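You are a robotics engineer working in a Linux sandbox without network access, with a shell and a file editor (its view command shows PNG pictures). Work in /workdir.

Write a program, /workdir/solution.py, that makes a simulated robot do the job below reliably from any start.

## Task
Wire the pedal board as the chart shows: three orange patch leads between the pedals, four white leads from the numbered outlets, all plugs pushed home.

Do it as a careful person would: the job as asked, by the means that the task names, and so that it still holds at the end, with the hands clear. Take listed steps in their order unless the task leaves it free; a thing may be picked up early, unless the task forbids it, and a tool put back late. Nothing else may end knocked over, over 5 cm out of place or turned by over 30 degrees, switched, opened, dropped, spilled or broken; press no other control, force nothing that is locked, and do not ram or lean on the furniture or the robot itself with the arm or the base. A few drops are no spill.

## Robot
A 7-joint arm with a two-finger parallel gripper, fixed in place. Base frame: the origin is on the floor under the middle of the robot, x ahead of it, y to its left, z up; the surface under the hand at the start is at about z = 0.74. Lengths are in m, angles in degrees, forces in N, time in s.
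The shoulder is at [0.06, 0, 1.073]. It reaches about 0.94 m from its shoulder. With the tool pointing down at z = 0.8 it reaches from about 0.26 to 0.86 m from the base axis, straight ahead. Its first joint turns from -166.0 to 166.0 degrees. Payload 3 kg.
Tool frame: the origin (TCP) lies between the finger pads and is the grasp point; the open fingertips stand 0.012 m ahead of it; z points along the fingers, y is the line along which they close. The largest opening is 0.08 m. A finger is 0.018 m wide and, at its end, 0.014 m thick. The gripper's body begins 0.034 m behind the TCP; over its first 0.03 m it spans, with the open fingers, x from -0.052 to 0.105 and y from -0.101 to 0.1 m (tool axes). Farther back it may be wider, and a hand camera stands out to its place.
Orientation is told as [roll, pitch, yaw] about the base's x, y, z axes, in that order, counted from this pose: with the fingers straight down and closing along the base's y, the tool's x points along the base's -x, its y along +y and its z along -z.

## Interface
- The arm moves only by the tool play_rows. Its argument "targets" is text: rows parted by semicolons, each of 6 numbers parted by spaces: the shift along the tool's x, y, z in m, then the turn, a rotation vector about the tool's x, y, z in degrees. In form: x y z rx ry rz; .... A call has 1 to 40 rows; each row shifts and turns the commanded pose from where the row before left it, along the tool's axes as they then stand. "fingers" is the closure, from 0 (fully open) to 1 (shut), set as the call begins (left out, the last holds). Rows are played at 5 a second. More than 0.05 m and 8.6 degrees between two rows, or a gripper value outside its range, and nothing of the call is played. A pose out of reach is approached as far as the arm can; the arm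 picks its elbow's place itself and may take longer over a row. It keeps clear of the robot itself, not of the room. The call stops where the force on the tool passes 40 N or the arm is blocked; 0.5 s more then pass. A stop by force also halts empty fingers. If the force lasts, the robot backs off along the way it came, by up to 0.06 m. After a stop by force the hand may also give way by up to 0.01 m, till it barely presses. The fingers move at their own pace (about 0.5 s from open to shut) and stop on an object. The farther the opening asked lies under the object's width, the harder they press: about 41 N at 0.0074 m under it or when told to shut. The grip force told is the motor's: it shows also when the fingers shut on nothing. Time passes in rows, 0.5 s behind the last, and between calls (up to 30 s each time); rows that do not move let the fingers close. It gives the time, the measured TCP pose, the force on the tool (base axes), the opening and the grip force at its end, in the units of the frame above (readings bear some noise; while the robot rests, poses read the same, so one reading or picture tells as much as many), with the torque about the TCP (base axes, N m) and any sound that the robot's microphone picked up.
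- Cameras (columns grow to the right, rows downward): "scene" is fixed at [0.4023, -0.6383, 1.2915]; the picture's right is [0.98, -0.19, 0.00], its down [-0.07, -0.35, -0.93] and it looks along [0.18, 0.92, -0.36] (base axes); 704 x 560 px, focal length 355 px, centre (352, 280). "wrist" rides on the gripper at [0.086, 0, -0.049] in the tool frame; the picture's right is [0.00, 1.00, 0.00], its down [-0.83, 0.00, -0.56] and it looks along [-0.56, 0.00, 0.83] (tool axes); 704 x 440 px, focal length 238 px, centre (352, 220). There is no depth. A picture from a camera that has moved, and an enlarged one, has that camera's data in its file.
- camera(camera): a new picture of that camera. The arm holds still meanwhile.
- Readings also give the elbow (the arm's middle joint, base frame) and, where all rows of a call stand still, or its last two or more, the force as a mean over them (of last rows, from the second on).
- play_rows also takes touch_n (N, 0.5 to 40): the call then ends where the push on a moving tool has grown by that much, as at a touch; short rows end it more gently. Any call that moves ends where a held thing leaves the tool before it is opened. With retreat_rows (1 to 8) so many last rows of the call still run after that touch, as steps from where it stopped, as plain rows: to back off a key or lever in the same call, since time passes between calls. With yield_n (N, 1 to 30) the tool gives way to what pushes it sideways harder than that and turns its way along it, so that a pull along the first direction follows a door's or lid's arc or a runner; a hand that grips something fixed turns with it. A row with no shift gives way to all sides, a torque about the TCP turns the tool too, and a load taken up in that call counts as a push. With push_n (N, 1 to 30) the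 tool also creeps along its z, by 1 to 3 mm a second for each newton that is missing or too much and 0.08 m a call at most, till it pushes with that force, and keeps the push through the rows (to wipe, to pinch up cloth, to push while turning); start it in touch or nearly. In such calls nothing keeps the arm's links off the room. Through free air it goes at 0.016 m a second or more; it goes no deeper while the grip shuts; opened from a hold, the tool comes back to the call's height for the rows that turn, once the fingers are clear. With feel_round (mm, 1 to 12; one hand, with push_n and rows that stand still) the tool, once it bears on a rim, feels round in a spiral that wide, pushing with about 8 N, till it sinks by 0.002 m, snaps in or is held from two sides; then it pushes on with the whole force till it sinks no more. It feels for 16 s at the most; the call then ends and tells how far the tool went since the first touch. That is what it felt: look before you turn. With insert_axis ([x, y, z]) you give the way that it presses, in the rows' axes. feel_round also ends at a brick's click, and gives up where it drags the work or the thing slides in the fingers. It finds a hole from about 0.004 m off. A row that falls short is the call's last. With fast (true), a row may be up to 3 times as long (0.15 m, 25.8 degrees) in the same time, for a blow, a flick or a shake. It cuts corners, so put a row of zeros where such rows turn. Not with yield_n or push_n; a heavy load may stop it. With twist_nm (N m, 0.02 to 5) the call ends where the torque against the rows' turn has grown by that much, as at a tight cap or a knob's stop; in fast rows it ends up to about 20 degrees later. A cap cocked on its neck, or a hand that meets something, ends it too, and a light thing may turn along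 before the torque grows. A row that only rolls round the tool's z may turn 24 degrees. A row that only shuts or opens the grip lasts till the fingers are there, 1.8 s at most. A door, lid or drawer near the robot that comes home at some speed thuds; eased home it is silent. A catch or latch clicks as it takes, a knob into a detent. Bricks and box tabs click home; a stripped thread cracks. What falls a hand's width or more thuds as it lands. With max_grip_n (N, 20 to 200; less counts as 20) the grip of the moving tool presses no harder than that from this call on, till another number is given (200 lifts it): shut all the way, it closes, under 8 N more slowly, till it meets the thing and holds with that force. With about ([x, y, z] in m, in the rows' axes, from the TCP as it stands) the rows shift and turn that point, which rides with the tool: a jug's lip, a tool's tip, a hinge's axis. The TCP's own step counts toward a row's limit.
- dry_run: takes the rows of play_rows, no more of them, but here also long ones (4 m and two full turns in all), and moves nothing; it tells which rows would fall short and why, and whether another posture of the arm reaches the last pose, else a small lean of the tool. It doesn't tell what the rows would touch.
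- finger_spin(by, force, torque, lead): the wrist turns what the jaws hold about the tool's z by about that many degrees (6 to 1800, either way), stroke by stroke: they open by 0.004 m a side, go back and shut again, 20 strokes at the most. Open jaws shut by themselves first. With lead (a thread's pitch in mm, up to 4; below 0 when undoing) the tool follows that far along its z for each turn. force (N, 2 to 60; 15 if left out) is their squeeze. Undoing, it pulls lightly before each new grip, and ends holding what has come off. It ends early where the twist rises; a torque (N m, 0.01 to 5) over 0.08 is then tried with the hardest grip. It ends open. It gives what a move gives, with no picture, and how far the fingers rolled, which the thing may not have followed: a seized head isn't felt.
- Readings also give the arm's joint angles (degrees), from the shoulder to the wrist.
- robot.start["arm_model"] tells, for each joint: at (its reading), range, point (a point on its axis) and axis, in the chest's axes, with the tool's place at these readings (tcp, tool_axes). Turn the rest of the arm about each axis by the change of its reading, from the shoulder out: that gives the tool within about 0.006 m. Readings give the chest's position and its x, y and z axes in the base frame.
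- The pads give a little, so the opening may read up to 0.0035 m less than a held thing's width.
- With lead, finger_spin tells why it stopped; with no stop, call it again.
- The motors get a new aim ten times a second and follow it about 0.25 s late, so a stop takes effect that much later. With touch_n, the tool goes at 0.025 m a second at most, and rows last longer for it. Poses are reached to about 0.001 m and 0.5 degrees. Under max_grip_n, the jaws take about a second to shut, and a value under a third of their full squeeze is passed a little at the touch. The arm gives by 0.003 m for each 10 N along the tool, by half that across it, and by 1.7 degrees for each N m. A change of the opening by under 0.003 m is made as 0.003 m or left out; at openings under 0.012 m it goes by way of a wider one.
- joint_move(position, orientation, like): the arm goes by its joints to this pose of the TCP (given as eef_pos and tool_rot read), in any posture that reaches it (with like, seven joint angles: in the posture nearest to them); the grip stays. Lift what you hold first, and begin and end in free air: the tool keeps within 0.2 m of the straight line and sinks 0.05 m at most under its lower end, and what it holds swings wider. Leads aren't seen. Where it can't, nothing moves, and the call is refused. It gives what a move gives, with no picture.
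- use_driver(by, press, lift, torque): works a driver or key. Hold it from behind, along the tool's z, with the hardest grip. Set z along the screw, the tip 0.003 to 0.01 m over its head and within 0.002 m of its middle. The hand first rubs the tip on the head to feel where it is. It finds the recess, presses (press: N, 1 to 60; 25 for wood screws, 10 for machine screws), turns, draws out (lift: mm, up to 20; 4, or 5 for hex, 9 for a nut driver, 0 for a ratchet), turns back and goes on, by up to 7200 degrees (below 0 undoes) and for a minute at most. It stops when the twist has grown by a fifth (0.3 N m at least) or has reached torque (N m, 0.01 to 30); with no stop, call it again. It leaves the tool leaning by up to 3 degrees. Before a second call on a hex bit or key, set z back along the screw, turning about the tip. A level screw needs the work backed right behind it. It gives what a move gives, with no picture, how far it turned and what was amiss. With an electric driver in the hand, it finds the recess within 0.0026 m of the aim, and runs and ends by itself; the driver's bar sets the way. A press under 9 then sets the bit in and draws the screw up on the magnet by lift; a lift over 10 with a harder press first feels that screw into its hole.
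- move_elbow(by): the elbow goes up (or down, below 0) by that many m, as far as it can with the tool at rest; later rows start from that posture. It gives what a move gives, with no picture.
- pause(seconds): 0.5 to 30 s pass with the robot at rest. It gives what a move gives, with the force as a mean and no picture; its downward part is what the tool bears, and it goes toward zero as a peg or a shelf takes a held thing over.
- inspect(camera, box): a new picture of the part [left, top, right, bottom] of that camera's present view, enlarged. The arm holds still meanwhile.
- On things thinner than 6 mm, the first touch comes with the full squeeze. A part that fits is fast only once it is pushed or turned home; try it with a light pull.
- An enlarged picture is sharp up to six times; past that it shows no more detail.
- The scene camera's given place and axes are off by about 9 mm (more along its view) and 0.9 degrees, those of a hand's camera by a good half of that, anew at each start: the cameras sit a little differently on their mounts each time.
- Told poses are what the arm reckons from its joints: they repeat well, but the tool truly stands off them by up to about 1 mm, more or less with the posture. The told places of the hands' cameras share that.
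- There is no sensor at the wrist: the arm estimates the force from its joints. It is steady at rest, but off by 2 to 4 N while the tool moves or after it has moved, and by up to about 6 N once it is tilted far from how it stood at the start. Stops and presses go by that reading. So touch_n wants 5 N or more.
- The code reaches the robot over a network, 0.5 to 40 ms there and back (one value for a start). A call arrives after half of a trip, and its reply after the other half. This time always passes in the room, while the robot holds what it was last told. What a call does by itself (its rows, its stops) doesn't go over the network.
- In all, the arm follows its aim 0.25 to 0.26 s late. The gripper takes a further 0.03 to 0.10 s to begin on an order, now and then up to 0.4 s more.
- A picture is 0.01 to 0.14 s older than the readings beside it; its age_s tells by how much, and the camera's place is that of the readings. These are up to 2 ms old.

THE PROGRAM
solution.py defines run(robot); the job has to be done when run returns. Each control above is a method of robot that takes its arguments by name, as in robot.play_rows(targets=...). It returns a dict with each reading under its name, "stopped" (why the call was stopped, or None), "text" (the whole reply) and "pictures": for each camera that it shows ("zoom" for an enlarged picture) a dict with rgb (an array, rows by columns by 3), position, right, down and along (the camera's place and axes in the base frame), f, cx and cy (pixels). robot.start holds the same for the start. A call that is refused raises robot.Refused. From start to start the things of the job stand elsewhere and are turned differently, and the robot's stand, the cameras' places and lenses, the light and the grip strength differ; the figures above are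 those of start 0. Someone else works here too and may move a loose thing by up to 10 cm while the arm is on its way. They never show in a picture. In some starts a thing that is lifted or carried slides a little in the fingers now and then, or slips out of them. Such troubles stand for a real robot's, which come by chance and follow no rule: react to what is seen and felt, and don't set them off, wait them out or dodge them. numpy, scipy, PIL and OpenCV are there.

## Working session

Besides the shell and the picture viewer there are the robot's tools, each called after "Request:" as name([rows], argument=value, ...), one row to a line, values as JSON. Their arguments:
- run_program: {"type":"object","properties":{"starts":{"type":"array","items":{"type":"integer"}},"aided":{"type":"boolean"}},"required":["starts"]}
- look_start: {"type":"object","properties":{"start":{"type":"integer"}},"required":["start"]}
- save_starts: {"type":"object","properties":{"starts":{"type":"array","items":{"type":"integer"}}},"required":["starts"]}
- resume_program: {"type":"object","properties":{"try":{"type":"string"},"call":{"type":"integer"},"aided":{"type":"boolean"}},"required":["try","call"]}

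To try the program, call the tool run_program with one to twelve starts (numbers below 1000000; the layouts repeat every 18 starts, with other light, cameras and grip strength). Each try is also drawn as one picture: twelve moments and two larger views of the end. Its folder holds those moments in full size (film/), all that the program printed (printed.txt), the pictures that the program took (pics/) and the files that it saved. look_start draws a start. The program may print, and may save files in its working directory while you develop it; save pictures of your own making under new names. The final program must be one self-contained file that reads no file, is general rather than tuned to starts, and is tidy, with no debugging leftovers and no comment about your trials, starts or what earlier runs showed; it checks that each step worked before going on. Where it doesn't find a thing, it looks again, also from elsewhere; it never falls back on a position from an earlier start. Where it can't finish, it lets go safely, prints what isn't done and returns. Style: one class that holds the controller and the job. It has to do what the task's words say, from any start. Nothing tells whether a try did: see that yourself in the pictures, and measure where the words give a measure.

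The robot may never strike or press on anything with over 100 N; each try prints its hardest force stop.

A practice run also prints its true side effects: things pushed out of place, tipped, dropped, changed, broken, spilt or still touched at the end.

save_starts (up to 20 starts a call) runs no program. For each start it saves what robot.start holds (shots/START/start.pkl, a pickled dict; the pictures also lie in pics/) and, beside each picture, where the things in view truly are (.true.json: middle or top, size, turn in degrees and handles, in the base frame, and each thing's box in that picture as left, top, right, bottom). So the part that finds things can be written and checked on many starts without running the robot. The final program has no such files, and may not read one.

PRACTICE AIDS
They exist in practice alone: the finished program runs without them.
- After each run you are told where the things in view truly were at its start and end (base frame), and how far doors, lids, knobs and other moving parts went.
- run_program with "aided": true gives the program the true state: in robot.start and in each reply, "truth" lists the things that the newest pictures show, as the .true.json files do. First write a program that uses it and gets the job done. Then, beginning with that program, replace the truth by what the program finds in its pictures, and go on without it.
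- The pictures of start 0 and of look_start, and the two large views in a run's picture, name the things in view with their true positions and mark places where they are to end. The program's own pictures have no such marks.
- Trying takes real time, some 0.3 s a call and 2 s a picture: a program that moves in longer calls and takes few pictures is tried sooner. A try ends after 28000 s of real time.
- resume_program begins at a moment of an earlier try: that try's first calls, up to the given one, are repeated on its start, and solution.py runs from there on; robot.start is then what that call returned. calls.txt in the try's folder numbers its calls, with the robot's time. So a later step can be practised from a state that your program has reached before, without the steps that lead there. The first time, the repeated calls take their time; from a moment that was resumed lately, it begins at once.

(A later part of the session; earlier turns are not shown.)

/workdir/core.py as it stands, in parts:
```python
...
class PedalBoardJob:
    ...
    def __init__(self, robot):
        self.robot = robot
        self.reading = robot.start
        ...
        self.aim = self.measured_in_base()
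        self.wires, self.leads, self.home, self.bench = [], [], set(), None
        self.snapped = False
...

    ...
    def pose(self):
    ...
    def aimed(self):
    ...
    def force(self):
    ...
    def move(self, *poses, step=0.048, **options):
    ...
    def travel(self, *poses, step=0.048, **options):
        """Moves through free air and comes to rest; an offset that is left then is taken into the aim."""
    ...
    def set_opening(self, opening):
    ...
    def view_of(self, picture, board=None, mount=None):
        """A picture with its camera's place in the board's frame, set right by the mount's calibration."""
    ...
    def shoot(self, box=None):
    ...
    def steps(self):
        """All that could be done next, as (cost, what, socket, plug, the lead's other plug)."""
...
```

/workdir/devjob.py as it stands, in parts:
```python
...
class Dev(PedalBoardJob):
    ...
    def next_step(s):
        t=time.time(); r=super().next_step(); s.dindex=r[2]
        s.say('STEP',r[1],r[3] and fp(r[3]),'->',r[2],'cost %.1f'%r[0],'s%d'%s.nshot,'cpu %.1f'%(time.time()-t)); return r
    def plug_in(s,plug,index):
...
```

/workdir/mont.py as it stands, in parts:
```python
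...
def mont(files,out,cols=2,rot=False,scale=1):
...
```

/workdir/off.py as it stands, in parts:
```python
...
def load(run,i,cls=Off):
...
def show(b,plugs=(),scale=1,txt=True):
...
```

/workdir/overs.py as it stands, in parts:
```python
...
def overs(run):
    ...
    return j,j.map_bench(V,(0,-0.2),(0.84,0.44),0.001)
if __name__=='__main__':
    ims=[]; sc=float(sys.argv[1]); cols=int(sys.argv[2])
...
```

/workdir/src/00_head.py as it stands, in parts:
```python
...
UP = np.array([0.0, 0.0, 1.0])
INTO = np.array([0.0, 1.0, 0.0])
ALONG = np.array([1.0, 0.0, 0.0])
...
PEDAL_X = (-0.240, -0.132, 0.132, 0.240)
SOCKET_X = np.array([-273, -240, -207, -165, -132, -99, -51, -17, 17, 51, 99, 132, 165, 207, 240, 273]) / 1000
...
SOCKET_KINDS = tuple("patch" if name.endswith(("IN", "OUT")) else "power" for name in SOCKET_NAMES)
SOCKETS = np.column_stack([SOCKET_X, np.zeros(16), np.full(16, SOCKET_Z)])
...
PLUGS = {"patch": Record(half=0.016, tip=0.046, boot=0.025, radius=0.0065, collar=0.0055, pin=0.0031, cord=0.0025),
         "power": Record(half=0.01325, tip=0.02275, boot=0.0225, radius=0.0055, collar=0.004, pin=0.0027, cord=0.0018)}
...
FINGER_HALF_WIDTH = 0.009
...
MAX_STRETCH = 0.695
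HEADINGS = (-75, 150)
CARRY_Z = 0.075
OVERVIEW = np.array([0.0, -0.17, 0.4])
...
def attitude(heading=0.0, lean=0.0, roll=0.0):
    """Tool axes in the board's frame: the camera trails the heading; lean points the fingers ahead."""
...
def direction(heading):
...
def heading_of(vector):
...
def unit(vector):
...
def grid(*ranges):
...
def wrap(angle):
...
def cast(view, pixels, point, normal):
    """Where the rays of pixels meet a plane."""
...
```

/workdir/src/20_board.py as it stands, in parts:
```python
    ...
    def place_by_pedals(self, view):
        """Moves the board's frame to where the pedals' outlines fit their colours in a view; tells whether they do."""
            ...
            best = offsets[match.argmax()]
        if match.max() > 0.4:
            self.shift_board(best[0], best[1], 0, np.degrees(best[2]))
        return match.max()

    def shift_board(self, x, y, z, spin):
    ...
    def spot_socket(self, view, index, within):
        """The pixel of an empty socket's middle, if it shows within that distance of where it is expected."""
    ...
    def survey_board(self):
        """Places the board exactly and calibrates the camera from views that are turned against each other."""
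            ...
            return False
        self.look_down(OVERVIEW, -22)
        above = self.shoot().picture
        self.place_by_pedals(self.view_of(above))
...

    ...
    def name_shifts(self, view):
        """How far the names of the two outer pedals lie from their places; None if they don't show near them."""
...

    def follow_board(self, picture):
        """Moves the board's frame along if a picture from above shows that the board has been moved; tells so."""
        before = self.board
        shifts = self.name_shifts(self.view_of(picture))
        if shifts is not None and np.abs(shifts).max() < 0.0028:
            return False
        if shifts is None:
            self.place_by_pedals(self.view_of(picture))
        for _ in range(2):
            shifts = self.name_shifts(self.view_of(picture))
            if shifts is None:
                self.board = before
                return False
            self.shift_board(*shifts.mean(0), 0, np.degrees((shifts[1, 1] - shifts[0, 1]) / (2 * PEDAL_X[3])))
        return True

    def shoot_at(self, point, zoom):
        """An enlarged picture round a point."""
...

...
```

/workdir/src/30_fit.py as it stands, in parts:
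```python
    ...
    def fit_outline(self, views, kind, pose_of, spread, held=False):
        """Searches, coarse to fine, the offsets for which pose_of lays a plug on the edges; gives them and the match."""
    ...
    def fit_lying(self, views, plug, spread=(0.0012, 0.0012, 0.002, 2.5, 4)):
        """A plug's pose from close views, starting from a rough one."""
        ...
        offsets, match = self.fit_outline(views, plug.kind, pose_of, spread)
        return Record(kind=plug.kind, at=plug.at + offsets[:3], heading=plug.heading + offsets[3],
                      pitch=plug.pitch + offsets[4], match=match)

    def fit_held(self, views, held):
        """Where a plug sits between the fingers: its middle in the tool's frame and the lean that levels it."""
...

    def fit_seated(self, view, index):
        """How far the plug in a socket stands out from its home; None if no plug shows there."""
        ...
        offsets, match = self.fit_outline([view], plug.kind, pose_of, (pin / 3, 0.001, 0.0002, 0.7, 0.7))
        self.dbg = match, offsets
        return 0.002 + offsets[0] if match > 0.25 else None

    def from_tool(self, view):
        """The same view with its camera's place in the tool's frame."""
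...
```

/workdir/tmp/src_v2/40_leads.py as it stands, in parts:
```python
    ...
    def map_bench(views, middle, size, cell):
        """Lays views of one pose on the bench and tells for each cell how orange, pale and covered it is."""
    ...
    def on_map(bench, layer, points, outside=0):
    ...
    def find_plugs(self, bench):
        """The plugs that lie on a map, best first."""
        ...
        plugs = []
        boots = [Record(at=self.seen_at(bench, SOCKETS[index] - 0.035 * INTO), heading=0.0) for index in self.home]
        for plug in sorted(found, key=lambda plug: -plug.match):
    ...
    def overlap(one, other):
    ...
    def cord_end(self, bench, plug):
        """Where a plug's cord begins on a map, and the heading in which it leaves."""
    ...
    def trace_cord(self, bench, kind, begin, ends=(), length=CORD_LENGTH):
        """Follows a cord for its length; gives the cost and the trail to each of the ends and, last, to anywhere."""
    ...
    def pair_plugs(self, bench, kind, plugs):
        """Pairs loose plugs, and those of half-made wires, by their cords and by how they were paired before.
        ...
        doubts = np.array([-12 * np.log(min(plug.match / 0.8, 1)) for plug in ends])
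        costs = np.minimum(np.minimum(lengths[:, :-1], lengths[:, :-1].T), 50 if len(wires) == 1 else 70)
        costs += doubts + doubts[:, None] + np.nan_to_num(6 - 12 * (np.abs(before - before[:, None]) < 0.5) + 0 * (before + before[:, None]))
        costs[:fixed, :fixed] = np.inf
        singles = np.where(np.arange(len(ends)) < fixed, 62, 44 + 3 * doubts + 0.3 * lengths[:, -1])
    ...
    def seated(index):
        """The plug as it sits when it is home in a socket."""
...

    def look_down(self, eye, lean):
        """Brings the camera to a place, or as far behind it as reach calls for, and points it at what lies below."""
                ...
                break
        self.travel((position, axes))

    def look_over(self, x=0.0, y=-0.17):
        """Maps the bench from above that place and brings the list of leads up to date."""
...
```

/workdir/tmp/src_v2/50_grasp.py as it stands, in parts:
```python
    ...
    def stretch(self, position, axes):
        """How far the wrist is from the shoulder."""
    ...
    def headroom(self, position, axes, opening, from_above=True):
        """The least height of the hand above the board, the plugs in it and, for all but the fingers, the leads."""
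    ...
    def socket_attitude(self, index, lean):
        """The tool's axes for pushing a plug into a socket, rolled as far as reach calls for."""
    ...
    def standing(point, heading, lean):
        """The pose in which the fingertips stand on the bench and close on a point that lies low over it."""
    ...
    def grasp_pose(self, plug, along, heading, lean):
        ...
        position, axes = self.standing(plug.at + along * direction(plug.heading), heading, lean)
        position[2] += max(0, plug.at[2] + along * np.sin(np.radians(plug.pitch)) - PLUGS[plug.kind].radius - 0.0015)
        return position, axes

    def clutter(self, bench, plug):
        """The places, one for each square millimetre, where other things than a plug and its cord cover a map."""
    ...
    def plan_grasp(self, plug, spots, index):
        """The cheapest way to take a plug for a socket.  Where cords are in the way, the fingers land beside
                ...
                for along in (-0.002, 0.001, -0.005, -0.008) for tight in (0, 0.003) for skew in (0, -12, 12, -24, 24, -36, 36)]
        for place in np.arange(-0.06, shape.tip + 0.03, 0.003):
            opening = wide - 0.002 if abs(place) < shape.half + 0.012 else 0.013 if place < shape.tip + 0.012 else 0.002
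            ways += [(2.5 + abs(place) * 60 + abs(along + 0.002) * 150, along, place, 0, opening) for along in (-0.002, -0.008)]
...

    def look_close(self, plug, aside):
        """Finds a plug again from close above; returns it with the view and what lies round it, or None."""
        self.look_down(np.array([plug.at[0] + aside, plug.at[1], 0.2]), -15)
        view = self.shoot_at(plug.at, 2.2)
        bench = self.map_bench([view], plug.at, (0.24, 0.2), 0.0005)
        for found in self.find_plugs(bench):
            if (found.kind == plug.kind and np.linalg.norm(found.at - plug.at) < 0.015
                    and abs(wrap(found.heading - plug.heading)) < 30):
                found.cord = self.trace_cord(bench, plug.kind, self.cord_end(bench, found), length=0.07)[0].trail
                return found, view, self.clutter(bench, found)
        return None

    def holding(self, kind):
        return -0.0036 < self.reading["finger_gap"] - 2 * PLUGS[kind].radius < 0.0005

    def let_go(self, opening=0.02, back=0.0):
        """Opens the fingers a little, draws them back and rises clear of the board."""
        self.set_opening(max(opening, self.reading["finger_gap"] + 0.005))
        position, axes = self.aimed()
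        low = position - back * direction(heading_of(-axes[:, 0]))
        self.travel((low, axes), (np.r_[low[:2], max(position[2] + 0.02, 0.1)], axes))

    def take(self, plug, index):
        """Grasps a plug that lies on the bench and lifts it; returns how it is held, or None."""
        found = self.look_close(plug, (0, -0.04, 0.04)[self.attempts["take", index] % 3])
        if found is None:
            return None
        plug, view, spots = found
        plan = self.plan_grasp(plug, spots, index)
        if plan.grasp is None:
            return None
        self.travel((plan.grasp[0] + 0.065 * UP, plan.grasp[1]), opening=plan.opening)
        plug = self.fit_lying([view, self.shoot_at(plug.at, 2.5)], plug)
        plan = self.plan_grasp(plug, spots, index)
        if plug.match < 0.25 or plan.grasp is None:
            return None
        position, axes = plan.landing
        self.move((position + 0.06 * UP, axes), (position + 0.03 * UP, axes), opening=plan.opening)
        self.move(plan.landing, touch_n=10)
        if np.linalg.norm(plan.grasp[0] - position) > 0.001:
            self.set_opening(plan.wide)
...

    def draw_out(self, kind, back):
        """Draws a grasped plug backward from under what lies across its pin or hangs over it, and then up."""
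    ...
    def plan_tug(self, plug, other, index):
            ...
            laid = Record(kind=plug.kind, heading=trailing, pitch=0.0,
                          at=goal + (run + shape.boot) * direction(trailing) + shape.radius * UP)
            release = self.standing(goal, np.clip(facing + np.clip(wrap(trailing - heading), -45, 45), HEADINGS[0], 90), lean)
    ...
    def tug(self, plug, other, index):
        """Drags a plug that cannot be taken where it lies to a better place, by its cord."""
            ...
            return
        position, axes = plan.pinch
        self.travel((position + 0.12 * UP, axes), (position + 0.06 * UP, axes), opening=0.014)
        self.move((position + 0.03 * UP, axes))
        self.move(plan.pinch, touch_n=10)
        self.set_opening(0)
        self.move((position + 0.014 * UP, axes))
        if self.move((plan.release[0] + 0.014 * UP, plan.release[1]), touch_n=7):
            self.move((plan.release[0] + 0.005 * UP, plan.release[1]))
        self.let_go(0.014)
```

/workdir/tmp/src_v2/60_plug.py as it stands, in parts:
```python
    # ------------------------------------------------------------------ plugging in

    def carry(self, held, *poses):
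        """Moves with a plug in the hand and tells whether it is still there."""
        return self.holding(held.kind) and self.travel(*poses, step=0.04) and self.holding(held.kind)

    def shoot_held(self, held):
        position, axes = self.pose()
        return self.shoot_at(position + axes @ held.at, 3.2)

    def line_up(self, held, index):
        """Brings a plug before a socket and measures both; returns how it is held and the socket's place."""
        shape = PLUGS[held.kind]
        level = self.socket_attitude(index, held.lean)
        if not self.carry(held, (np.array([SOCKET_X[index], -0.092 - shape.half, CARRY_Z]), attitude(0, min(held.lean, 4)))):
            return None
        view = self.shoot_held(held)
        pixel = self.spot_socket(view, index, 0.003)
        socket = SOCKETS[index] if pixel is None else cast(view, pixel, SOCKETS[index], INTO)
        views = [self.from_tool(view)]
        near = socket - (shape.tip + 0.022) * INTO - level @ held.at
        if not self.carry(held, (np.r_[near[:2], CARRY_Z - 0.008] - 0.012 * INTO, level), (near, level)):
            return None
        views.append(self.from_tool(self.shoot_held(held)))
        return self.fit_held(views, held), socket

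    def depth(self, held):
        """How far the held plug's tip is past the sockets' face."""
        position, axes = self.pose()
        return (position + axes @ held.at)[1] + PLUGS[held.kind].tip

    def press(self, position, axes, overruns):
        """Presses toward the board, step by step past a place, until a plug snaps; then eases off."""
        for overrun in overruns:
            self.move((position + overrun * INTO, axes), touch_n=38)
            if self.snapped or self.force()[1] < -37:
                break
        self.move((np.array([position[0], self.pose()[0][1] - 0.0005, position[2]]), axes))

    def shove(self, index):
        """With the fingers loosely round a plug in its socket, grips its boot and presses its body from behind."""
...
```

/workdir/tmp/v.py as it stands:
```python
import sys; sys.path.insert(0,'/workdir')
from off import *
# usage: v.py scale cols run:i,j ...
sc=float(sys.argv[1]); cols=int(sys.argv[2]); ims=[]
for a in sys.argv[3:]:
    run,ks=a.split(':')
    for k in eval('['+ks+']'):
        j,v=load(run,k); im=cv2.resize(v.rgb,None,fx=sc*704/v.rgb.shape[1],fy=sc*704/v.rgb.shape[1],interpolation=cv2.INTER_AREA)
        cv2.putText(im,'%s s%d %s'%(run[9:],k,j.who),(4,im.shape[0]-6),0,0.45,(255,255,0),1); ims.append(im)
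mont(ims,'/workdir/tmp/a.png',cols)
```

```bash
cd /workdir && grep -n "touch_n.*15\|touch_n=15" runs/010_start60/calls.txt | head -5 | cut -c1-300; grep -h "touch_n': 15" runs/010_*/log.txt | cut -c1-170 | head -20; python3 tmp/v.py 0.66 3 010_start60:68,69,71,81,82,84
```

```text
    [take] t278 n1 at [-137.2  -54.6   14.2] err [ 0.3 -0.5 -0.1] 0.3 F [-0. -4. -3.] gap 20.5 q4 118 {'touch_n': 15} r29
    [take] t329 n1 at [-148.4 -106.5   13.8] err [ 1.5 -0.2 -0.1] 0.5 F [ 2. -1. -2.] gap 17.4 q4 123 {'touch_n': 15} r13
    [take] t386 n1 at [199.7 -58.1  51.5] err [ 0.8 -7.2 37.2] 0.6 F [-1. -4.  5.] gap 20.0 q4 126 {'touch_n': 15} stopped in row 1: the force on the tool changed by as m
    [take] t219 n1 at [ 52.7 -77.1  12.8] err [ 0.  -0.6 -0.4] 0.3 F [ 1.  2. -1.] gap 17.4 q4 120 {'touch_n': 15} r12
    [take] t66 n1 at [-141.5  -86.9   12.5] err [0.4 0.6 0.2] 0.2 F [ 0. -1.  3.] gap 19.6 q4 92 {'touch_n': 15} r10
    [take] t676 n1 at [ 64.8 -85.2  32.2] err [ 1.1 14.4 19.9] 1.1 F [ 1. -1.  4.] gap 19.9 q4 110 {'touch_n': 15} stopped in row 1: the force on the tool changed by as m
    [take] t703 n1 at [  82.1 -130.7   14.7] err [  3.6 -13.    2.4] 0.6 F [ 4. -4. 10.] gap 18.8 q4 119 {'touch_n': 15} stopped in row 1: the force on the tool changed b
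    [take] t68 n1 at [-133.1  -61.9   14.4] err [-0.6  0.   0.5] 0.3 F [ 1. -1.  1.] gap 20.7 q4 113 {'touch_n': 15} r17
    [take] t160 n1 at [ 77.2 -75.9  12. ] err [-0.4  0.7 -0.3] 0.2 F [ 2. -0.  1.] gap 19.2 q4 122 {'touch_n': 15} r16
    [take] t215 n1 at [-79.8 -82.6  12.9] err [-0.   0.5  0.6] 0.3 F [ 2. -0.  0.] gap 19.2 q4 116 {'touch_n': 15} r10
    [take] t400 n1 at [-338.5 -101.4   13. ] err [0.3 0.4 0.7] 0.2 F [ 4.  0. -1.] gap 17.3 q4 87 {'touch_n': 15} r3
    [take] t312 n2 at [  88.4 -114.8   12.6] err [-0.4  0.6  0.2] 0.1 F [-1. -0.  0.] gap 19.4 q4 137 {'touch_n': 15} r42
    [take] t351 n2 at [ 101.8 -112.9   14.2] err [-0.   0.5  0.2] 0.1 F [-0. -0. -0.] gap 19.0 q4 136 {'touch_n': 15} r37
    [take] t240 n2 at [-137.7 -113.1   12.5] err [ 12.  -39.4   0.2] 0.2 F [-1. -2.  2.] gap 18.9 q4 106 {'touch_n': 15} stopped in row 1: the force on the tool passed it
    [take] t289 n2 at [-134.2 -124.    12.6] err [ 15.5 -50.1   0.3] 0.1 F [-2. -1.  1.] gap 19.1 q4 109 {'touch_n': 15} stopped in row 1: the force on the tool passed it
    [take] t332 n2 at [-145.9  -72.9   12.7] err [ 0.  -0.8  0.4] 0.3 F [ 0. -2.  1.] gap 18.9 q4 96 {'touch_n': 15} r40
    [take] t312 n1 at [ -52.1 -128.    12.4] err [0.5 0.3 0.1] 0.0 F [ 2. -0. -1.] gap 19.1 q4 112 {'touch_n': 15} r11
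    [take] t74 n1 at [239.8 -61.1  15. ] err [0.1 0.4 1.1] 0.3 F [1. 1. 0.] gap 21.0 q4 135 {'touch_n': 15} r10
    [take] t121 n1 at [ 50.  -96.2  12.3] err [-1.  -0.1  0. ] 0.3 F [ 0. -1.  1.] gap 19.6 q4 104 {'touch_n': 15} r10
    [take] t382 n1 at [-176.3  -66.9   13.2] err [-0.5 -1.5  0.1] 0.1 F [ 1. -6.  2.] gap 18.5 q4 68 {'touch_n': 15} r28
```

View /workdir/tmp/a.png

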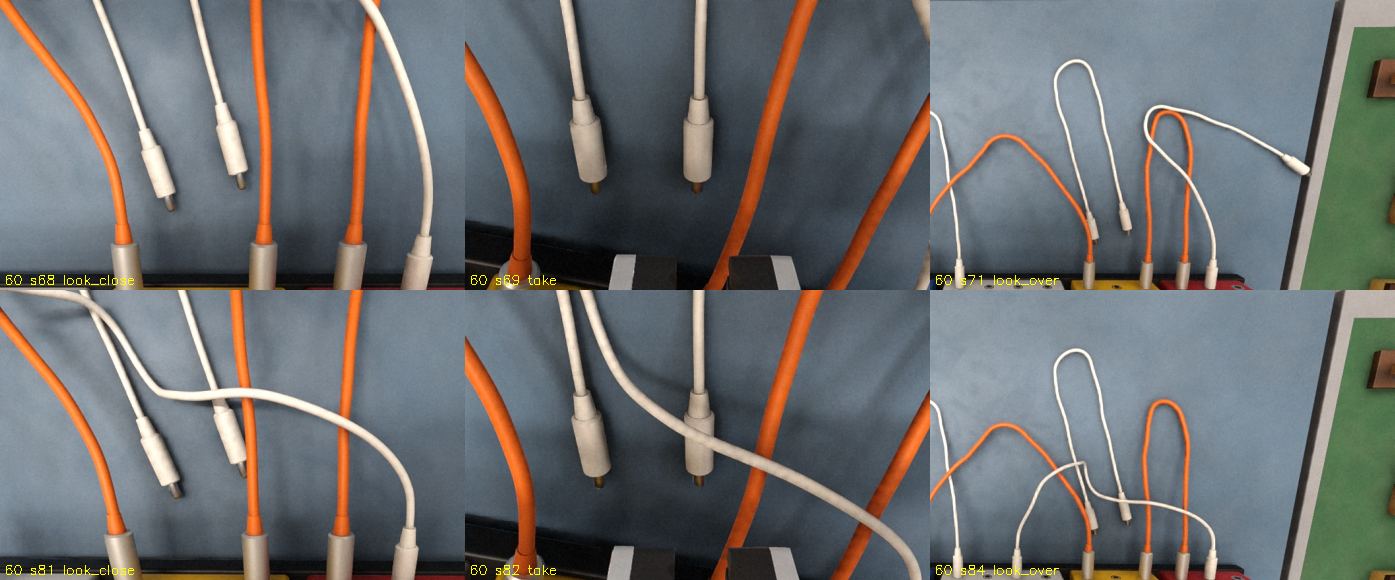

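```bash
cd /workdir && python3 - <<'EOF'
import re
def sub(p,old,new,n=1):
    s=open(p).read(); assert old in s,(p,old); open(p,'w').write(s.replace(old,new))
def between(p,a,b,new):
    s=open(p).read(); i=s.index(a); j=s.index(b,i) if b else len(s); open(p,'w').write(s[:i]+new+s[j:])
sub('src/00_head.py',"self.wires, self.leads, self.home, self.bench = [], [], set(), None","self.wires, self.leads, self.bench, self.names = [], [], None, None\n        self.filled, self.home = set(), set()")
sub('src/20_board.py','''        if match.max() > 0.4:
            self.shift_board(best[0], best[1], 0, np.degrees(best[2]))
        return match.max()''','''        if match.max() > 0.25:
            self.shift_board(best[0], best[1], 0, np.degrees(best[2]))
        return match.max() > 0.25''')
between('src/20_board.py','    def follow_board','    def shoot_at','''    def follow_board(self, picture):
        """Moves the board's frame along with the board in a picture from above; tells whether it has stayed."""
        shifts = self.name_shifts(self.view_of(picture))
        if shifts is not None and np.abs(shifts).max() < 0.0028:
            return True
        if shifts is None:
            self.place_by_pedals(self.view_of(picture))
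        for _ in range(2):
            shifts = self.name_shifts(self.view_of(picture))
            if shifts is not None:
                self.shift_board(*shifts.mean(0), 0, np.degrees((shifts[1, 1] - shifts[0, 1]) / (2 * PEDAL_X[3])))
        return False

''')
sub('src/20_board.py',"        self.look_down(OVERVIEW, -22)\n","        self.look_down(OVERVIEW, -22, opening=0.02)\n")
# fits
sub('src/30_fit.py',"        self.dbg = match, offsets\n        return 0.002 + offsets[0] if match > 0.25 else None","        return 0.002 + offsets[0] if match > 0.4 else None")
between('src/30_fit.py','    def fit_held','    def fit_seated','''    def fit_held(self, view, held):
        """Where a plug sits between the fingers: its middle in the tool's frame and the lean that levels it."""
        position, axes = self.pose()
        view = Record(**{**vars(view), "at": (view.at - position) @ axes, "axes": axes.T @ view.axes})

        def pose_of(offsets):
            lean = np.radians(held.lean + offsets[:, 3])
            return held.at + offsets[:, :3], np.column_stack([-np.cos(lean), np.zeros_like(lean), np.sin(lean)])

        offsets, match = self.fit_outline([view], held.kind, pose_of, (0.003, 0.0006, 0.0018, 11), held=True)
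        return Record(kind=held.kind, at=held.at + offsets[:3], lean=held.lean + offsets[3], match=match)

''')
between('src/30_fit.py','    def from_tool',None,'')
sub('src/30_fit.py',"return Record(kind=plug.kind, at=plug.at + offsets[:3], heading=plug.heading + offsets[3],\n                      pitch=plug.pitch + offsets[4], match=match)","return Record(kind=plug.kind, at=plug.at + offsets[:3], heading=plug.heading + offsets[3],\n                      pitch=plug.pitch + offsets[4], match=match, cord=plug.cord)")
# leads
p='src/40_leads.py'
s=open(p).read().replace('self.home','self.filled'); open(p,'w').write(s)
sub(p,'''        costs = np.minimum(np.minimum(lengths[:, :-1], lengths[:, :-1].T), 50 if len(wires) == 1 else 70)
        costs += doubts + doubts[:, None] + np.nan_to_num(6 - 12 * (np.abs(before - before[:, None]) < 0.5) + 0 * (before + before[:, None]))
''','''        both, apart = doubts + doubts[:, None], np.abs(before - before[:, None])
        costs = np.minimum(np.minimum(lengths[:, :-1], lengths[:, :-1].T), (48 if len(wires) == 1 else 70) + 4 * both)
        costs += both + 6 * (apart > 0.5) - 6 * (apart < 0.5)
''')
sub(p,"def look_down(self, eye, lean):","def look_down(self, eye, lean, **options):")
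sub(p,"                break\n        self.travel((position, axes))","                break\n        self.travel((position, axes), **options)")
between(p,'    def look_over',None,'''    def look_over(self, aside=0.0):
        """Checks the board's place, maps the bench and brings the list of leads up to date; tells whether it could."""
        for _ in range(4):
            self.look_down(OVERVIEW, -22)
            view = self.shoot()
            if self.follow_board(view.picture):
                break
        else:
            return False
        if aside:
            self.look_down(OVERVIEW + aside * ALONG, -22)
            view = self.shoot()
        views = [view] + [self.shoot_at(np.array([side, -0.16, 0]), 2.1) for side in (-0.19, 0.19)]
        self.bench = self.map_bench(views, (0, -0.21), (0.92, 0.46), 0.001)
        plugs = self.find_plugs(self.bench)
        self.leads = [lead for kind in PLUGS for lead in self.pair_plugs(self.bench, kind, plugs)]
        return True

''')
# grasp
p='src/50_grasp.py'
s=open(p).read().replace('self.home','self.filled'); open(p,'w').write(s)
sub(p,'''        position[2] += max(0, plug.at[2] + along * np.sin(np.radians(plug.pitch)) - PLUGS[plug.kind].radius - 0.0015)
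''','''        position[2] += max(0, plug.at[2] - 0.005 * np.sin(np.radians(plug.pitch)) - PLUGS[plug.kind].radius - 0.0015)
''')
sub(p,'''        for place in np.arange(-0.06, shape.tip + 0.03, 0.003):
''','''        astray = np.abs((plug.cord[:9, :2] - plug.at[:2]) @ np.cross(forward, UP)[:2]) > 0.0035
        straight = shape.boot + 0.005 * np.r_[astray, True].argmax()
        for place in np.arange(FINGER_HALF_WIDTH - straight, shape.tip + 0.03, 0.003):
''')
between(p,'    def look_close','    def draw_out','''    def look_close(self, plug, aside):
        """Finds a plug again from close above; returns it with the view and what lies round it, or None."""
        self.look_down(np.array([plug.at[0] + aside, min(plug.at[1], -0.06), 0.2]), -15)
        view = self.shoot_at(plug.at, 2.2)
        bench = self.map_bench([view], plug.at, (0.24, 0.2), 0.0005)
        known = [end for lead in self.leads for end in lead.ends if end.match > 0 and end is not plug]
        within, angle = (0.015, 30) if plug.match > 0 else (0.06, 70)
        for found in self.find_plugs(bench):
            if (found.kind == plug.kind and np.linalg.norm(found.at - plug.at) < within
                    and abs(wrap(found.heading - plug.heading)) < angle and not any(self.overlap(found, end) for end in known)):
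                found.cord = self.trace_cord(bench, plug.kind, self.cord_end(bench, found), length=0.07)[0].trail
                return found, view, self.clutter(bench, found)
        return None

    def grip(self, kind):
        """Grips a plug with full force, but not so far that a cord alone would be crushed; tells whether it is held."""
        self.set_opening(2 * PLUGS[kind].radius - 0.0074)
        return self.holding(kind)

    def holding(self, kind):
        return -0.0036 < self.reading["finger_gap"] - 2 * PLUGS[kind].radius < 0.0005

    def let_go(self, opening=0.02, back=0.0):
        """Opens the fingers a little, draws them back and rises clear of the board."""
        self.set_opening(max(opening, self.reading["finger_gap"] + 0.005))
        position, axes = self.aimed()
        low = position - back * direction(heading_of(-axes[:, 0])) + 0.002 * UP * (back > 0)
        self.travel((low, axes), (np.r_[low[:2], max(position[2] + 0.02, 0.1)], axes))

    def land(self, position, axes, opening):
        """Lowers the fingers to a pose, by touch wherever they could meet something; tells whether they got near it."""
        arched = position[1] > -0.12 and any(abs(SOCKET_X[index] - position[0]) < 0.045 for index in self.filled)
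        self.move((position + 0.06 * UP, axes), (position + (0.05 if arched else 0.024) * UP, axes), opening=opening)
        self.move((position, axes), touch_n=9)
        return self.pose()[0][2] < position[2] + 0.007

    def take(self, plug, index):
        """Grasps a plug that lies on the bench and lifts it; returns how it is held, or None."""
        tries = self.attempts["take", index]
        found = self.look_close(plug, (0, -0.04, 0.04)[tries % 3])
        if found is None:
            return None
        plug, view, spots = found
        plan = self.plan_grasp(plug, spots, index)
        if plan.grasp is None:
            return None
        self.travel((plan.grasp[0] + 0.065 * UP, plan.grasp[1]), opening=plan.opening)
        plug = self.fit_lying([view, self.shoot_at(plug.at, 2.5)], plug)
        plan = self.plan_grasp(plug, spots, index)
        if plug.match < 0.25 or plan.grasp is None or plan.cost > 18 + 4 * tries:
            return None
        (position, axes), landing = plan.grasp, plan.landing[0]
        clear = 0.0016 * UP * (np.linalg.norm(position - landing) > 0.001)
        there = self.land(landing + clear, axes, plan.opening)
        if there and clear.any():
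            self.set_opening(plan.wide)
            self.move((position + clear, axes), touch_n=12)
            there = np.linalg.norm(self.pose()[0] - position) < 0.008
            if there:
                self.move((self.aimed()[0] - clear, axes), touch_n=9)
        taken_at = self.pose()[0]
        if not (there and self.grip(plug.kind)):
            self.let_go(plan.wide, max((taken_at - landing) @ direction(plug.heading), 0))
            return None
        self.draw_out(plug.kind, plan.back)
        self.source = taken_at - plan.back * direction(plug.heading), axes
        return Record(kind=plug.kind, at=(plug.at - taken_at) @ axes * [1, 0, 1], lean=plan.lean - plug.pitch)

    def put_down(self, kind, position, axes):
        """Lays the plug that is in the hand on the bench and lets go of it."""
        if self.holding(kind):
            here, level = self.aimed()
            self.travel((np.array([here[0], min(here[1], -0.05 - PLUGS[kind].tip), CARRY_Z]), level),
                        (np.r_[position[:2], CARRY_Z], axes))
            self.land(position + 0.002 * UP, axes, None)
        self.let_go()

''')
sub(p,'''                          at=goal + (run + shape.boot) * direction(trailing) + shape.radius * UP)''','''                          at=goal + (run + shape.boot) * direction(trailing) + shape.radius * UP, cord=np.empty((0, 3)))''')
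between(p,'        position, axes = plan.pinch\n',None,'''        position, axes = plan.pinch
        self.travel((position + 0.12 * UP, axes), (position + 0.06 * UP, axes), opening=0.014)
        if self.land(position, axes, 0.014):
            self.set_opening(2 * PLUGS[plug.kind].cord - 0.0012)
            goal, turned = plan.release
            if self.move((position + 0.014 * UP, axes), (goal + 0.014 * UP, turned), touch_n=6):
                self.move((goal + 0.005 * UP, turned))
        self.set_opening(0.02)
        position, axes = self.aimed()
        self.move((position + 0.05 * UP, axes), touch_n=6)
        self.let_go()

''')
open('src/60_plug.py','w').write('''    # ------------------------------------------------------------------ plugging in

    def carry(self, held, *poses):
        """Moves with a plug in the hand and tells whether it is still there."""
        return self.holding(held.kind) and self.travel(*poses, step=0.04) and self.holding(held.kind)

    def sight(self, held, index):
        """Measures the plug in the hand and, if it shows, the socket."""
        position, axes = self.pose()
        view = self.shoot_at(position + axes @ (held.at - [0.01, 0, 0]), 3.2)
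        pixel = self.spot_socket(view, index, 0.0035)
        return self.fit_held(view, held), None if pixel is None else cast(view, pixel, SOCKETS[index], UP)

    def fit_to_push(self, held, index):
        """Whether the plug's pose in the hand is known and leaves the hand room at the socket."""
        axes = self.socket_attitude(index, held.lean)
        position = self.seated(index).at - axes @ held.at
        return held.match > 0.36 and -16 < held.lean < 36 and self.headroom(position, axes, 0.018) > -0.002

    def line_up(self, held, index):
        """Brings a plug before a socket and measures both; returns how it is held and the socket's place, or None."""
        shape = PLUGS[held.kind]
        side = 1 if self.pose()[0][0] > SOCKET_X[index] else -1
        for aside in (0.012 * side, -0.012 * side):
            if not self.carry(held, (np.array([SOCKET_X[index] + aside, -0.1 - shape.half, CARRY_Z]), attitude(0, min(held.lean, 4)))):
                return None
            held, socket = self.sight(held, index)
            if socket is not None and self.fit_to_push(held, index):
                break
        else:
            if not self.attempts["take", index] or not self.fit_to_push(held, index):
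                return None
            socket = SOCKETS[index]
        level = self.socket_attitude(index, held.lean)
        near = socket - (shape.tip + 0.025) * INTO - level @ held.at
        if not self.carry(held, (np.r_[near[:2], CARRY_Z - 0.008] - 0.012 * INTO, level), (near, level)):
            return None
        again, nearer = self.sight(held, index)
        if np.linalg.norm(again.at - held.at) < 0.002 and abs(again.lean - held.lean) < 2:
            again.at, again.lean = (again.at + held.at) / 2, (again.lean + held.lean) / 2
        return (again, socket if nearer is None else nearer) if self.fit_to_push(again, index) else None

    def feed(self, position, axes, limit):
        """Moves toward the board by touch; tells whether the way was free."""
        for _ in range(3):
            if self.move((position, axes), touch_n=limit) or self.force()[1] < -7:
                break
        return self.force()[1] > -7

    def press(self, position, axes, overruns):
        """Presses toward the board, step by step past a place, until a plug snaps; then eases off."""
        for overrun in overruns:
            self.move((position + overrun * INTO, axes), touch_n=38)
            if self.snapped or self.force()[1] < -37:
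                break
        self.move((np.array([position[0], self.pose()[0][1] - 0.0005, position[2]]), axes))

    def shove(self, index, socket, axes):
        """With the fingers loosely round a plug in its socket, grips its boot and presses its body from behind.
        Tells whether there is a plug."""
        shape = PLUGS[SOCKET_KINDS[index]]
        behind = socket - 2 * shape.half * INTO - axes @ [-FINGER_HALF_WIDTH, 0, 0.007]
        behind[1] -= 0.005 * max(axes[1, 2], 0)
        self.travel((behind - 0.008 * INTO, axes))
        out = self.fit_seated(self.shoot_at(socket - 0.015 * INTO, 3.2), index)
        if out is None:
            return False
        self.move((behind + (SOCKETS[index][1] - socket[1] - out - 0.004) * INTO, axes))
        self.set_opening(0.0035)
        self.press(behind, axes, np.arange(0.002, 0.0141, 0.003))
        self.set_opening(2 * shape.radius + 0.005)
        return True

    def push_in(self, held, index, socket):
        """Feeds a plug into its socket and pushes until it snaps; tells whether it found the hole."""
        shape = PLUGS[held.kind]
        pin = shape.tip - shape.half
        axes = self.socket_attitude(index, held.lean)
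        mouth = socket - shape.tip * INTO - axes @ held.at
        self.snapped = False
        if self.feed(mouth - 0.004 * INTO, axes, 8):
            mouth = mouth - 0.7 * (self.pose()[0] - self.aimed()[0]) * [1, 0, 1]
            self.feed(mouth + (0.004 + 0.3 * pin) * INTO, axes, 11)
        if self.pose()[0][1] < mouth[1] + 0.0025:
            return False
        self.press(mouth + pin * INTO, axes, (0.003, 0.006, 0.008))
        self.set_opening(2 * shape.radius + 0.005)
        for _ in range(2):
            if not self.snapped and not self.shove(index, socket, axes):
                return True
        self.filled.add(index)
        if self.snapped:
            self.home.add(index)
        return True

    def insert(self, held, index):
        """Pushes the plug that is in the hand into a socket, or else puts it back; tells whether it is in."""
        for up in (0, 0, 0.0012, -0.0012):
            lined = self.line_up(held, index)
            if lined is None:
                break
            held, socket = lined
            if self.push_in(held, index, socket + up * UP):
                self.let_go(0.018)
                return index in self.filled
            position, axes = self.aimed()
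            self.move((position - 0.025 * INTO, axes))
        self.put_down(held.kind, *self.source)
        return False

    def plug_in(self, plug, index):
        held = self.take(plug, index)
        if held is None or not self.insert(held, index):
            return False
        vars(plug).update(vars(self.seated(index)))
        return True

    def pull_out(self, index):
        """Draws a plug out of its socket; returns how it is held, or None."""
        plug = self.seated(index)
        shape = PLUGS[plug.kind]
        lean = next((lean for lean in range(0, 16, 3) if self.stretch(plug.at, self.socket_attitude(index, lean)) < MAX_STRETCH), 15)
        axes = self.socket_attitude(index, lean)
        held = Record(kind=plug.kind, at=np.array([0, 0, 0.006]), lean=lean)
        position = plug.at - axes @ held.at
        self.travel((position + 0.1 * UP, axes), (position + 0.06 * UP, axes), opening=2 * shape.radius + 0.006)
        if self.land(position, axes, None) and self.grip(plug.kind):
            for back in (0.004, 0.008, 0.012, shape.tip - shape.half + 0.02):
                self.move((position - back * INTO, axes), touch_n=38)
        if not self.holding(plug.kind):
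            self.let_go()
            return None
        self.filled.discard(index)
        self.home.discard(index)
        return held

    def lay_back(self, index):
        """Pulls a plug out and lays it on a bare place farther back, which draws its lead away from the board."""
        held = self.pull_out(index)
        if held is None:
            return
        places = grid(np.arange(-0.3, 0.301, 0.01), np.arange(-0.22, -0.15, 0.01), [0])
        under = self.on_map(self.bench, np.maximum(self.bench.covered, ~self.bench.top),
                            places[:, None] + grid(np.linspace(-0.03, 0.03, 15), np.linspace(-0.03, 0.04, 15), [0]), 1)
        wish = np.array([1.2 * SOCKET_X[index], -0.2, 0])
        place = places[np.argmin(under.mean(1) + np.linalg.norm(places - wish, axis=1))]
        self.put_down(held.kind, *self.standing(place, 0, held.lean))

''')
EOF
cat > src/70_job.py <<'EOF'
    # ------------------------------------------------------------------ choosing the order

    @staticmethod
    def lie(ends, cord=None):
        """Points along a lead with these plugs, as (x, y, how much they hinder a grasp, extra room that they need).
        Unless its cord is given, that is taken to be the hairpin into which it springs."""
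        shape = PLUGS[ends[0].kind]
        ways = np.array([direction(end.heading)[:2] for end in ends])
        boots = np.array([end.at[:2] for end in ends]) - shape.boot * ways
        if cord is None:
            chord = boots[1] - boots[0]
            back = unit(chord[::-1] * [1, -1])
            bend = boots.mean(0) - back * np.sign(back @ ways.sum(0)) * np.sqrt(max(0.16 ** 2 - chord @ chord / 4, 0))
            share = np.linspace(0, 1, 18)[:, None]
            cord = np.vstack([boot + (share * share - share) * 0.12 * way + share * share * (bend - boot)
                              for boot, way in zip(boots, ways)])
        fixed = any(end.socket is not None for end in ends)
        parts = [(cord[:, :2], 6 if fixed else 2.5, 0)]
        for end, way in zip(ends, ways):
            body = end.at[:2] + np.linspace(-shape.boot, shape.tip, 7)[:, None] * way
            parts.append((body, 4, 0.004) if end.socket is None else (body, 14, 0.02))
        return np.vstack([np.column_stack([points, np.tile(rest, (len(points), 1))]) for points, *rest in parts])

    @staticmethod
    def hindrance(plug, line, blur):
        """What it costs to grasp a plug next to a lead."""
        x, y = direction(plug.heading)[:2]
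        along, sideways = np.abs(np.array([[x, y], [y, -x]]) @ (line[:, :2] - plug.at[:2]).T)
        gaps = np.hypot(np.maximum(along - 0.01, 0), np.maximum(sideways - 0.012 - line[:, 3], 0))
        return float((line[:, 2] * np.exp(-(gaps / blur) ** 2)).max())

    def landing(self, plug, other, index):
        """Where a lead's other plug comes to lie when its first goes into a socket: the springy cord pushes it
        aside and ahead, and turns it away from that socket."""
        side, back = np.sign(other.at[0] - plug.at[0]), -plug.at[1] - 0.075
        spread = 0.075 + 0.35 * back if plug.kind == "patch" else np.clip(0.05 + 0.55 * back, 0.04, 0.1)
        apart = side * (other.at[0] - SOCKET_X[index])
        push = 0.012 * np.logaddexp(0, (spread - apart) / 0.012) - max(apart - 0.28, 0)
        at = other.at + [side * push, min(max(push, 0), -0.045 - other.at[1]), 0]
        veer = min(250 * (apart + push) - 350 * at[1] - 19, 85)
        return Record(kind=plug.kind, at=at, heading=-side * veer, socket=None)

    def outermost(self, x):
        """Whether a plug that lies there is out of the way of all wires."""
        used = SOCKET_X[np.ravel(self.wires)]
        return not used.min() - 0.025 < x < used.max() + 0.025

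    def scripts(self, lead, wire):
        """The ways to make a wire of a lead, each a list of steps."""
        made = self.lie([self.seated(index) for index in wire])

        def last_step(plug, other, index, blur):
            return Record(plug=plug, other=other, index=index, fee=0, after=made, blur=blur,
                          wait=0.05 if self.outermost(plug.at[0]) else 1.2)

        scripts = []
        for (plug, other), (first, second) in itertools.product((lead.ends, lead.ends[::-1]), (wire, wire[::-1])):
            if plug.socket == first:
                scripts.append([last_step(other, plug, second, 0.01)])
            elif plug.socket is None and other.socket is None:
                side, lands = np.sign(other.at[0] - plug.at[0]), self.landing(plug, other, first)
                closing = side * (SOCKET_X[first] - plug.at[0])
                ahead = lands.at + np.outer([-0.02, 0, 0.02], direction(lands.heading))
                fee = 60 * max(closing - 0.01, 0) + 12 * abs(closing) + 2 * ((first == wire[0]) != (side > 0))
                fee += 8 * (1 - self.on_map(self.bench, self.bench.top.astype(np.float32), ahead).mean())
                fee += max(HEADINGS[0] + 10 - lands.heading, 0) / 5 + 6 * self.attempts["lay back", second]
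                scripts.append([Record(plug=plug, other=other, index=first, fee=fee, blur=0.01, wait=0,
                                       after=self.lie([self.seated(first), lands])), last_step(lands, None, second, 0.018)])
        return scripts

    def remedy(self, step):
        """The cheapest way to go about a step right now, and its cost."""
        plug, begun = step.plug, step.other.socket is not None
        costs = {"take": 10, "tug": 13 if begun else 17, "lay back": 19 if begun else np.inf}
        if plug.match > 0:
            costs["take"] = self.plan_grasp(plug, self.clutter(self.bench, plug), step.index).cost + 20 * max(0.65 - plug.match, 0)
        return min((cost + 5 * self.attempts[what, step.index], what) for what, cost in costs.items())

    def next_step(self):
        """Anneals an order of all that is left in which few plugs get buried; returns its first step, or None."""
        made = [self.lie([self.seated(index) for index in wire]) for wire in self.wires if self.filled.issuperset(wire)]
        lines = [self.lie(lead.ends, lead.ends[0].cord if lead.trace < 40 else None) for lead in self.leads]
        options = [{wire: self.scripts(lead, wire) for wire in self.wires if SOCKET_KINDS[wire[0]] == lead.kind
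                    and self.filled.intersection(wire) == {end.socket for end in lead.ends} - {None}} for lead in self.leads]
        known = {}

        def once(function, *things):
            key = (function, *map(id, things))
            if key not in known:
                known[key] = function(*things)
            return known[key]

        def beside(step, line):
            return self.hindrance(step.plug, line, step.blur)

        def beside_made(step):
            return sum(beside(step, line) for line in made)

        def total(order, picks):
            left, lying, cost = [list(options[number][wire][way]) for number, (wire, way) in enumerate(picks)], list(lines), 0
            for place, number in enumerate(order):
                step, lying[number] = left[number].pop(0), None
                cost += step.fee + sum(steps[0].wait for other, steps in enumerate(left) if steps and other != number)
                if place == 0:
                    cost += once(self.remedy, step)[0]
                else:
                    cost += 1 + once(beside_made, step) + sum(once(beside, step, line) for line in lying if line is not None)
                lying[number] = step.after
            return cost

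        def vary(order, picks):
            order, picks, number = list(order), list(picks), random.integers(len(picks))
            chance = random.random()
            if chance < 0.5:
                wire = list(options[number])[random.integers(len(options[number]))]
                picks = [(picks[number][0], random.integers(4)) if old == wire else (old, way) for old, way in picks]
                picks[number] = wire, random.integers(len(options[number][wire]))
            if chance > 0.7:
                order.insert(random.integers(len(order)), order.pop(random.integers(len(order))))
            elif chance > 0.35:
                rest = [other for other in order if other != number]
                place = random.integers(len(rest) + 1)
                order = rest[:place] + [number] * order.count(number) + rest[place:]
            return order, picks

        if not self.leads:
            return None
        random, picks = np.random.default_rng(0), []
        for wires in options:
            picks.append((next(wire for wire in wires if wire not in dict(picks)), 0))
        plan = [number for number, (wire, _) in enumerate(picks) for _ in options[number][wire][0]], picks
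        cost = total(*plan)
        best = cost, plan
        for heat in np.tile(np.geomspace(4, 0.1, 250 * len(plan[0])), 4):
            trial = vary(*plan)
            trial_cost = total(*trial)
            if trial_cost < cost + heat * random.exponential():
                cost, plan = trial_cost, trial
                best = min(best, (cost, plan))
        order, picks = best[1]
        self.dbg = best[0], order, [options[n][w][k] for n, (w, k) in enumerate(picks)]
        step = options[order[0]][picks[order[0]][0]][picks[order[0]][1]][0]
        step.cost, step.what = once(self.remedy, step)
        return step

    # ------------------------------------------------------------------ the job

    def work(self):
        if not any(self.survey_board() for _ in range(3)):
            return
        self.wires = [(1, 7), (2, 3), (4, 6), (5, 10), (9, 11), (12, 13), (8, 14)]
        while len(self.filled) < 14 and self.attempts.total() < self.patience:
            if not self.look_over((0, 0.12, -0.12)[self.attempts.total() % 3]):
                return
            step = self.next_step()
            if step is None:
                self.attempts["look", None] += 1
                continue
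            if step.what == "take" and self.plug_in(step.plug, step.index):
                continue
            if step.what == "tug":
                self.tug(step.plug, step.other, step.index)
            elif step.what == "lay back":
                self.lay_back(step.other.socket)
            self.attempts[step.what, step.index] += 1
        self.look_over()
EOF
./build.sh; cat > tmp/plan2.py <<'EOF'
import sys,re,time; sys.path.insert(0,'/workdir')
from off import *
from overs import overs
def prep(run,n):
    V=[load(run,i)[1] for i in (n,n+1,n+2)]; j=load(run,n)[0]
    if not j.filled: j.filled=set(j.home)
    j.bench=j.map_bench(V,(0,-0.21),(0.92,0.46),0.001); P=j.find_plugs(j.bench); j.plugs=P
    j.leads=[l for k in PLUGS for l in j.pair_plugs(j.bench,k,P)]
    return j
if __name__=='__main__':
  ims=[]
  for a in sys.argv[3:]:
    run,ks=a.split(':'); O=overs(run)
    for k in eval('['+ks+']'):
        j=prep(run,O[k]); t=time.time(); st=j.next_step(); c,order,scr=j.dbg; left=[list(s) for s in scr]; txt=[]
        im=show(j.bench,[e for l in j.leads for e in l.ends if e.socket is None],txt=False)
        px=lambda p: tuple(int(round(t)) for t in (p[:2]-j.bench.corner[:2])*[1,-1]/j.bench.cell)
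        for q,n in enumerate(order):
            s=left[n].pop(0); txt.append('%s%d'%('' if s.other is not None else '/',s.index))
            if s.other is None: cv2.arrowedLine(im,px(s.plug.at-0.02*direction(s.plug.heading)),px(s.plug.at+0.02*direction(s.plug.heading)),(255,255,0),1)
            cv2.putText(im,str(s.index),px(s.plug.at+[0.004,0,0]),0,0.5,(0,0,0) if s.other is not None else (255,255,0),2)
        print(run[9:],k,'cost %.1f'%c,' '.join(txt),st.what,'%.1f'%st.cost,'cpu %.1f'%(time.time()-t))
        im=im[:370,50:870]; cv2.putText(im,'%s #%d  '%(run[9:],k)+' '.join(txt),(4,360),0,0.7,(255,255,0),2)
        ims.append(cv2.resize(im,None,fx=float(sys.argv[1]),fy=float(sys.argv[1]),interpolation=cv2.INTER_AREA))
  mont(ims,'/workdir/tmp/a.png',int(sys.argv[2]))
EOF
python3 tmp/plan2.py 0.58 3 010_start54:0 010_start55:0 010_start56:0 010_start57:0 010_start58:0 010_start59:0 010_start60:0 010_start61:0 010_start62:0 010_start65:0 010_start68:0 010_start71:0
```

```text
Traceback (most recent call last):
  File "<stdin>", line 6, in <module>
  File "<stdin>", line 3, in sub
AssertionError: ('src/00_head.py', 'self.wires, self.leads, self.home, self.bench = [], [], set(), None')
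Traceback (most recent call last):
  File "/workdir/tmp/plan2.py", line 15, in <module>
    j=prep(run,O[k]); t=time.time(); st=j.next_step(); c,order,scr=j.dbg; left=[list(s) for s in scr]; txt=[]
  File "/workdir/tmp/plan2.py", line 6, in prep
    if not j.filled: j.filled=set(j.home)
           ^^^^^^^^
AttributeError: 'Off' object has no attribute 'filled'
```

View /workdir/tmp/a.png

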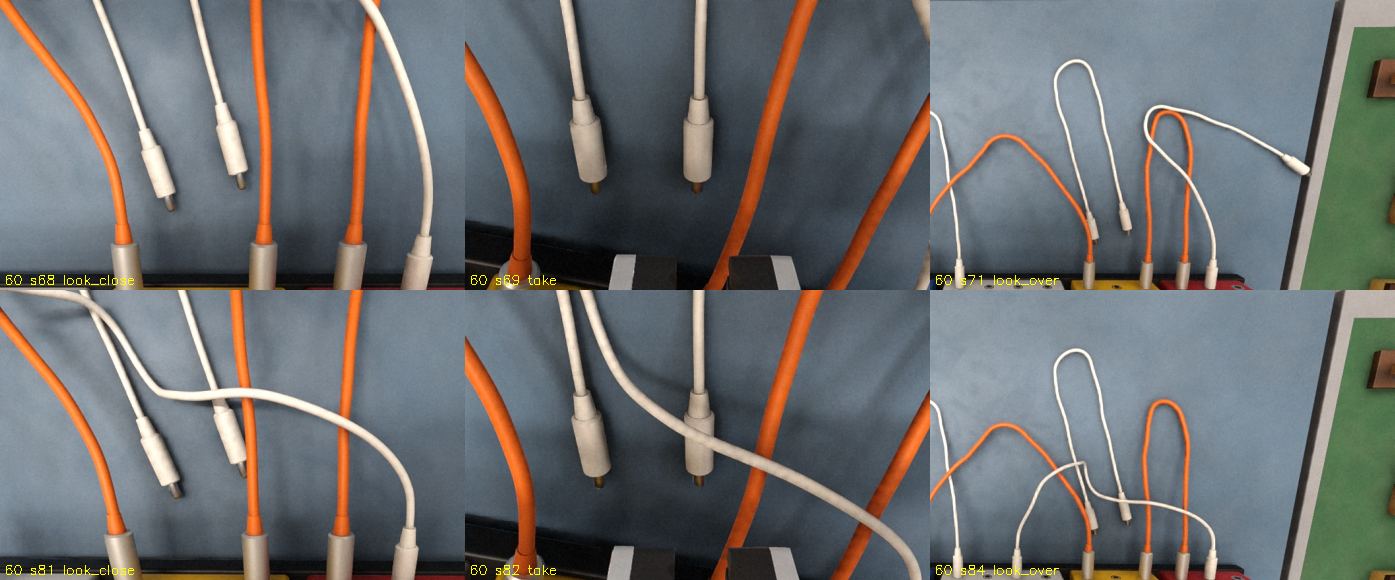

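```bash
cd /workdir && grep -ln "self.wires, self.leads" src/*.py; ls -t /tmp/bash_jobs.$UID | head -3; ls -la /tmp/bash_jobs.$UID/$(ls -t /tmp/bash_jobs.$UID | sed -n 2p)
```

```text
src/10_arm.py
9191520b98a6
total 12
drwx------ 3 agent agent 4096 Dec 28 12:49 .
drwxrwxrwt 4 root  root  4096 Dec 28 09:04 ..
drwx------ 2 agent agent 4096 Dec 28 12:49 9191520b98a6
```

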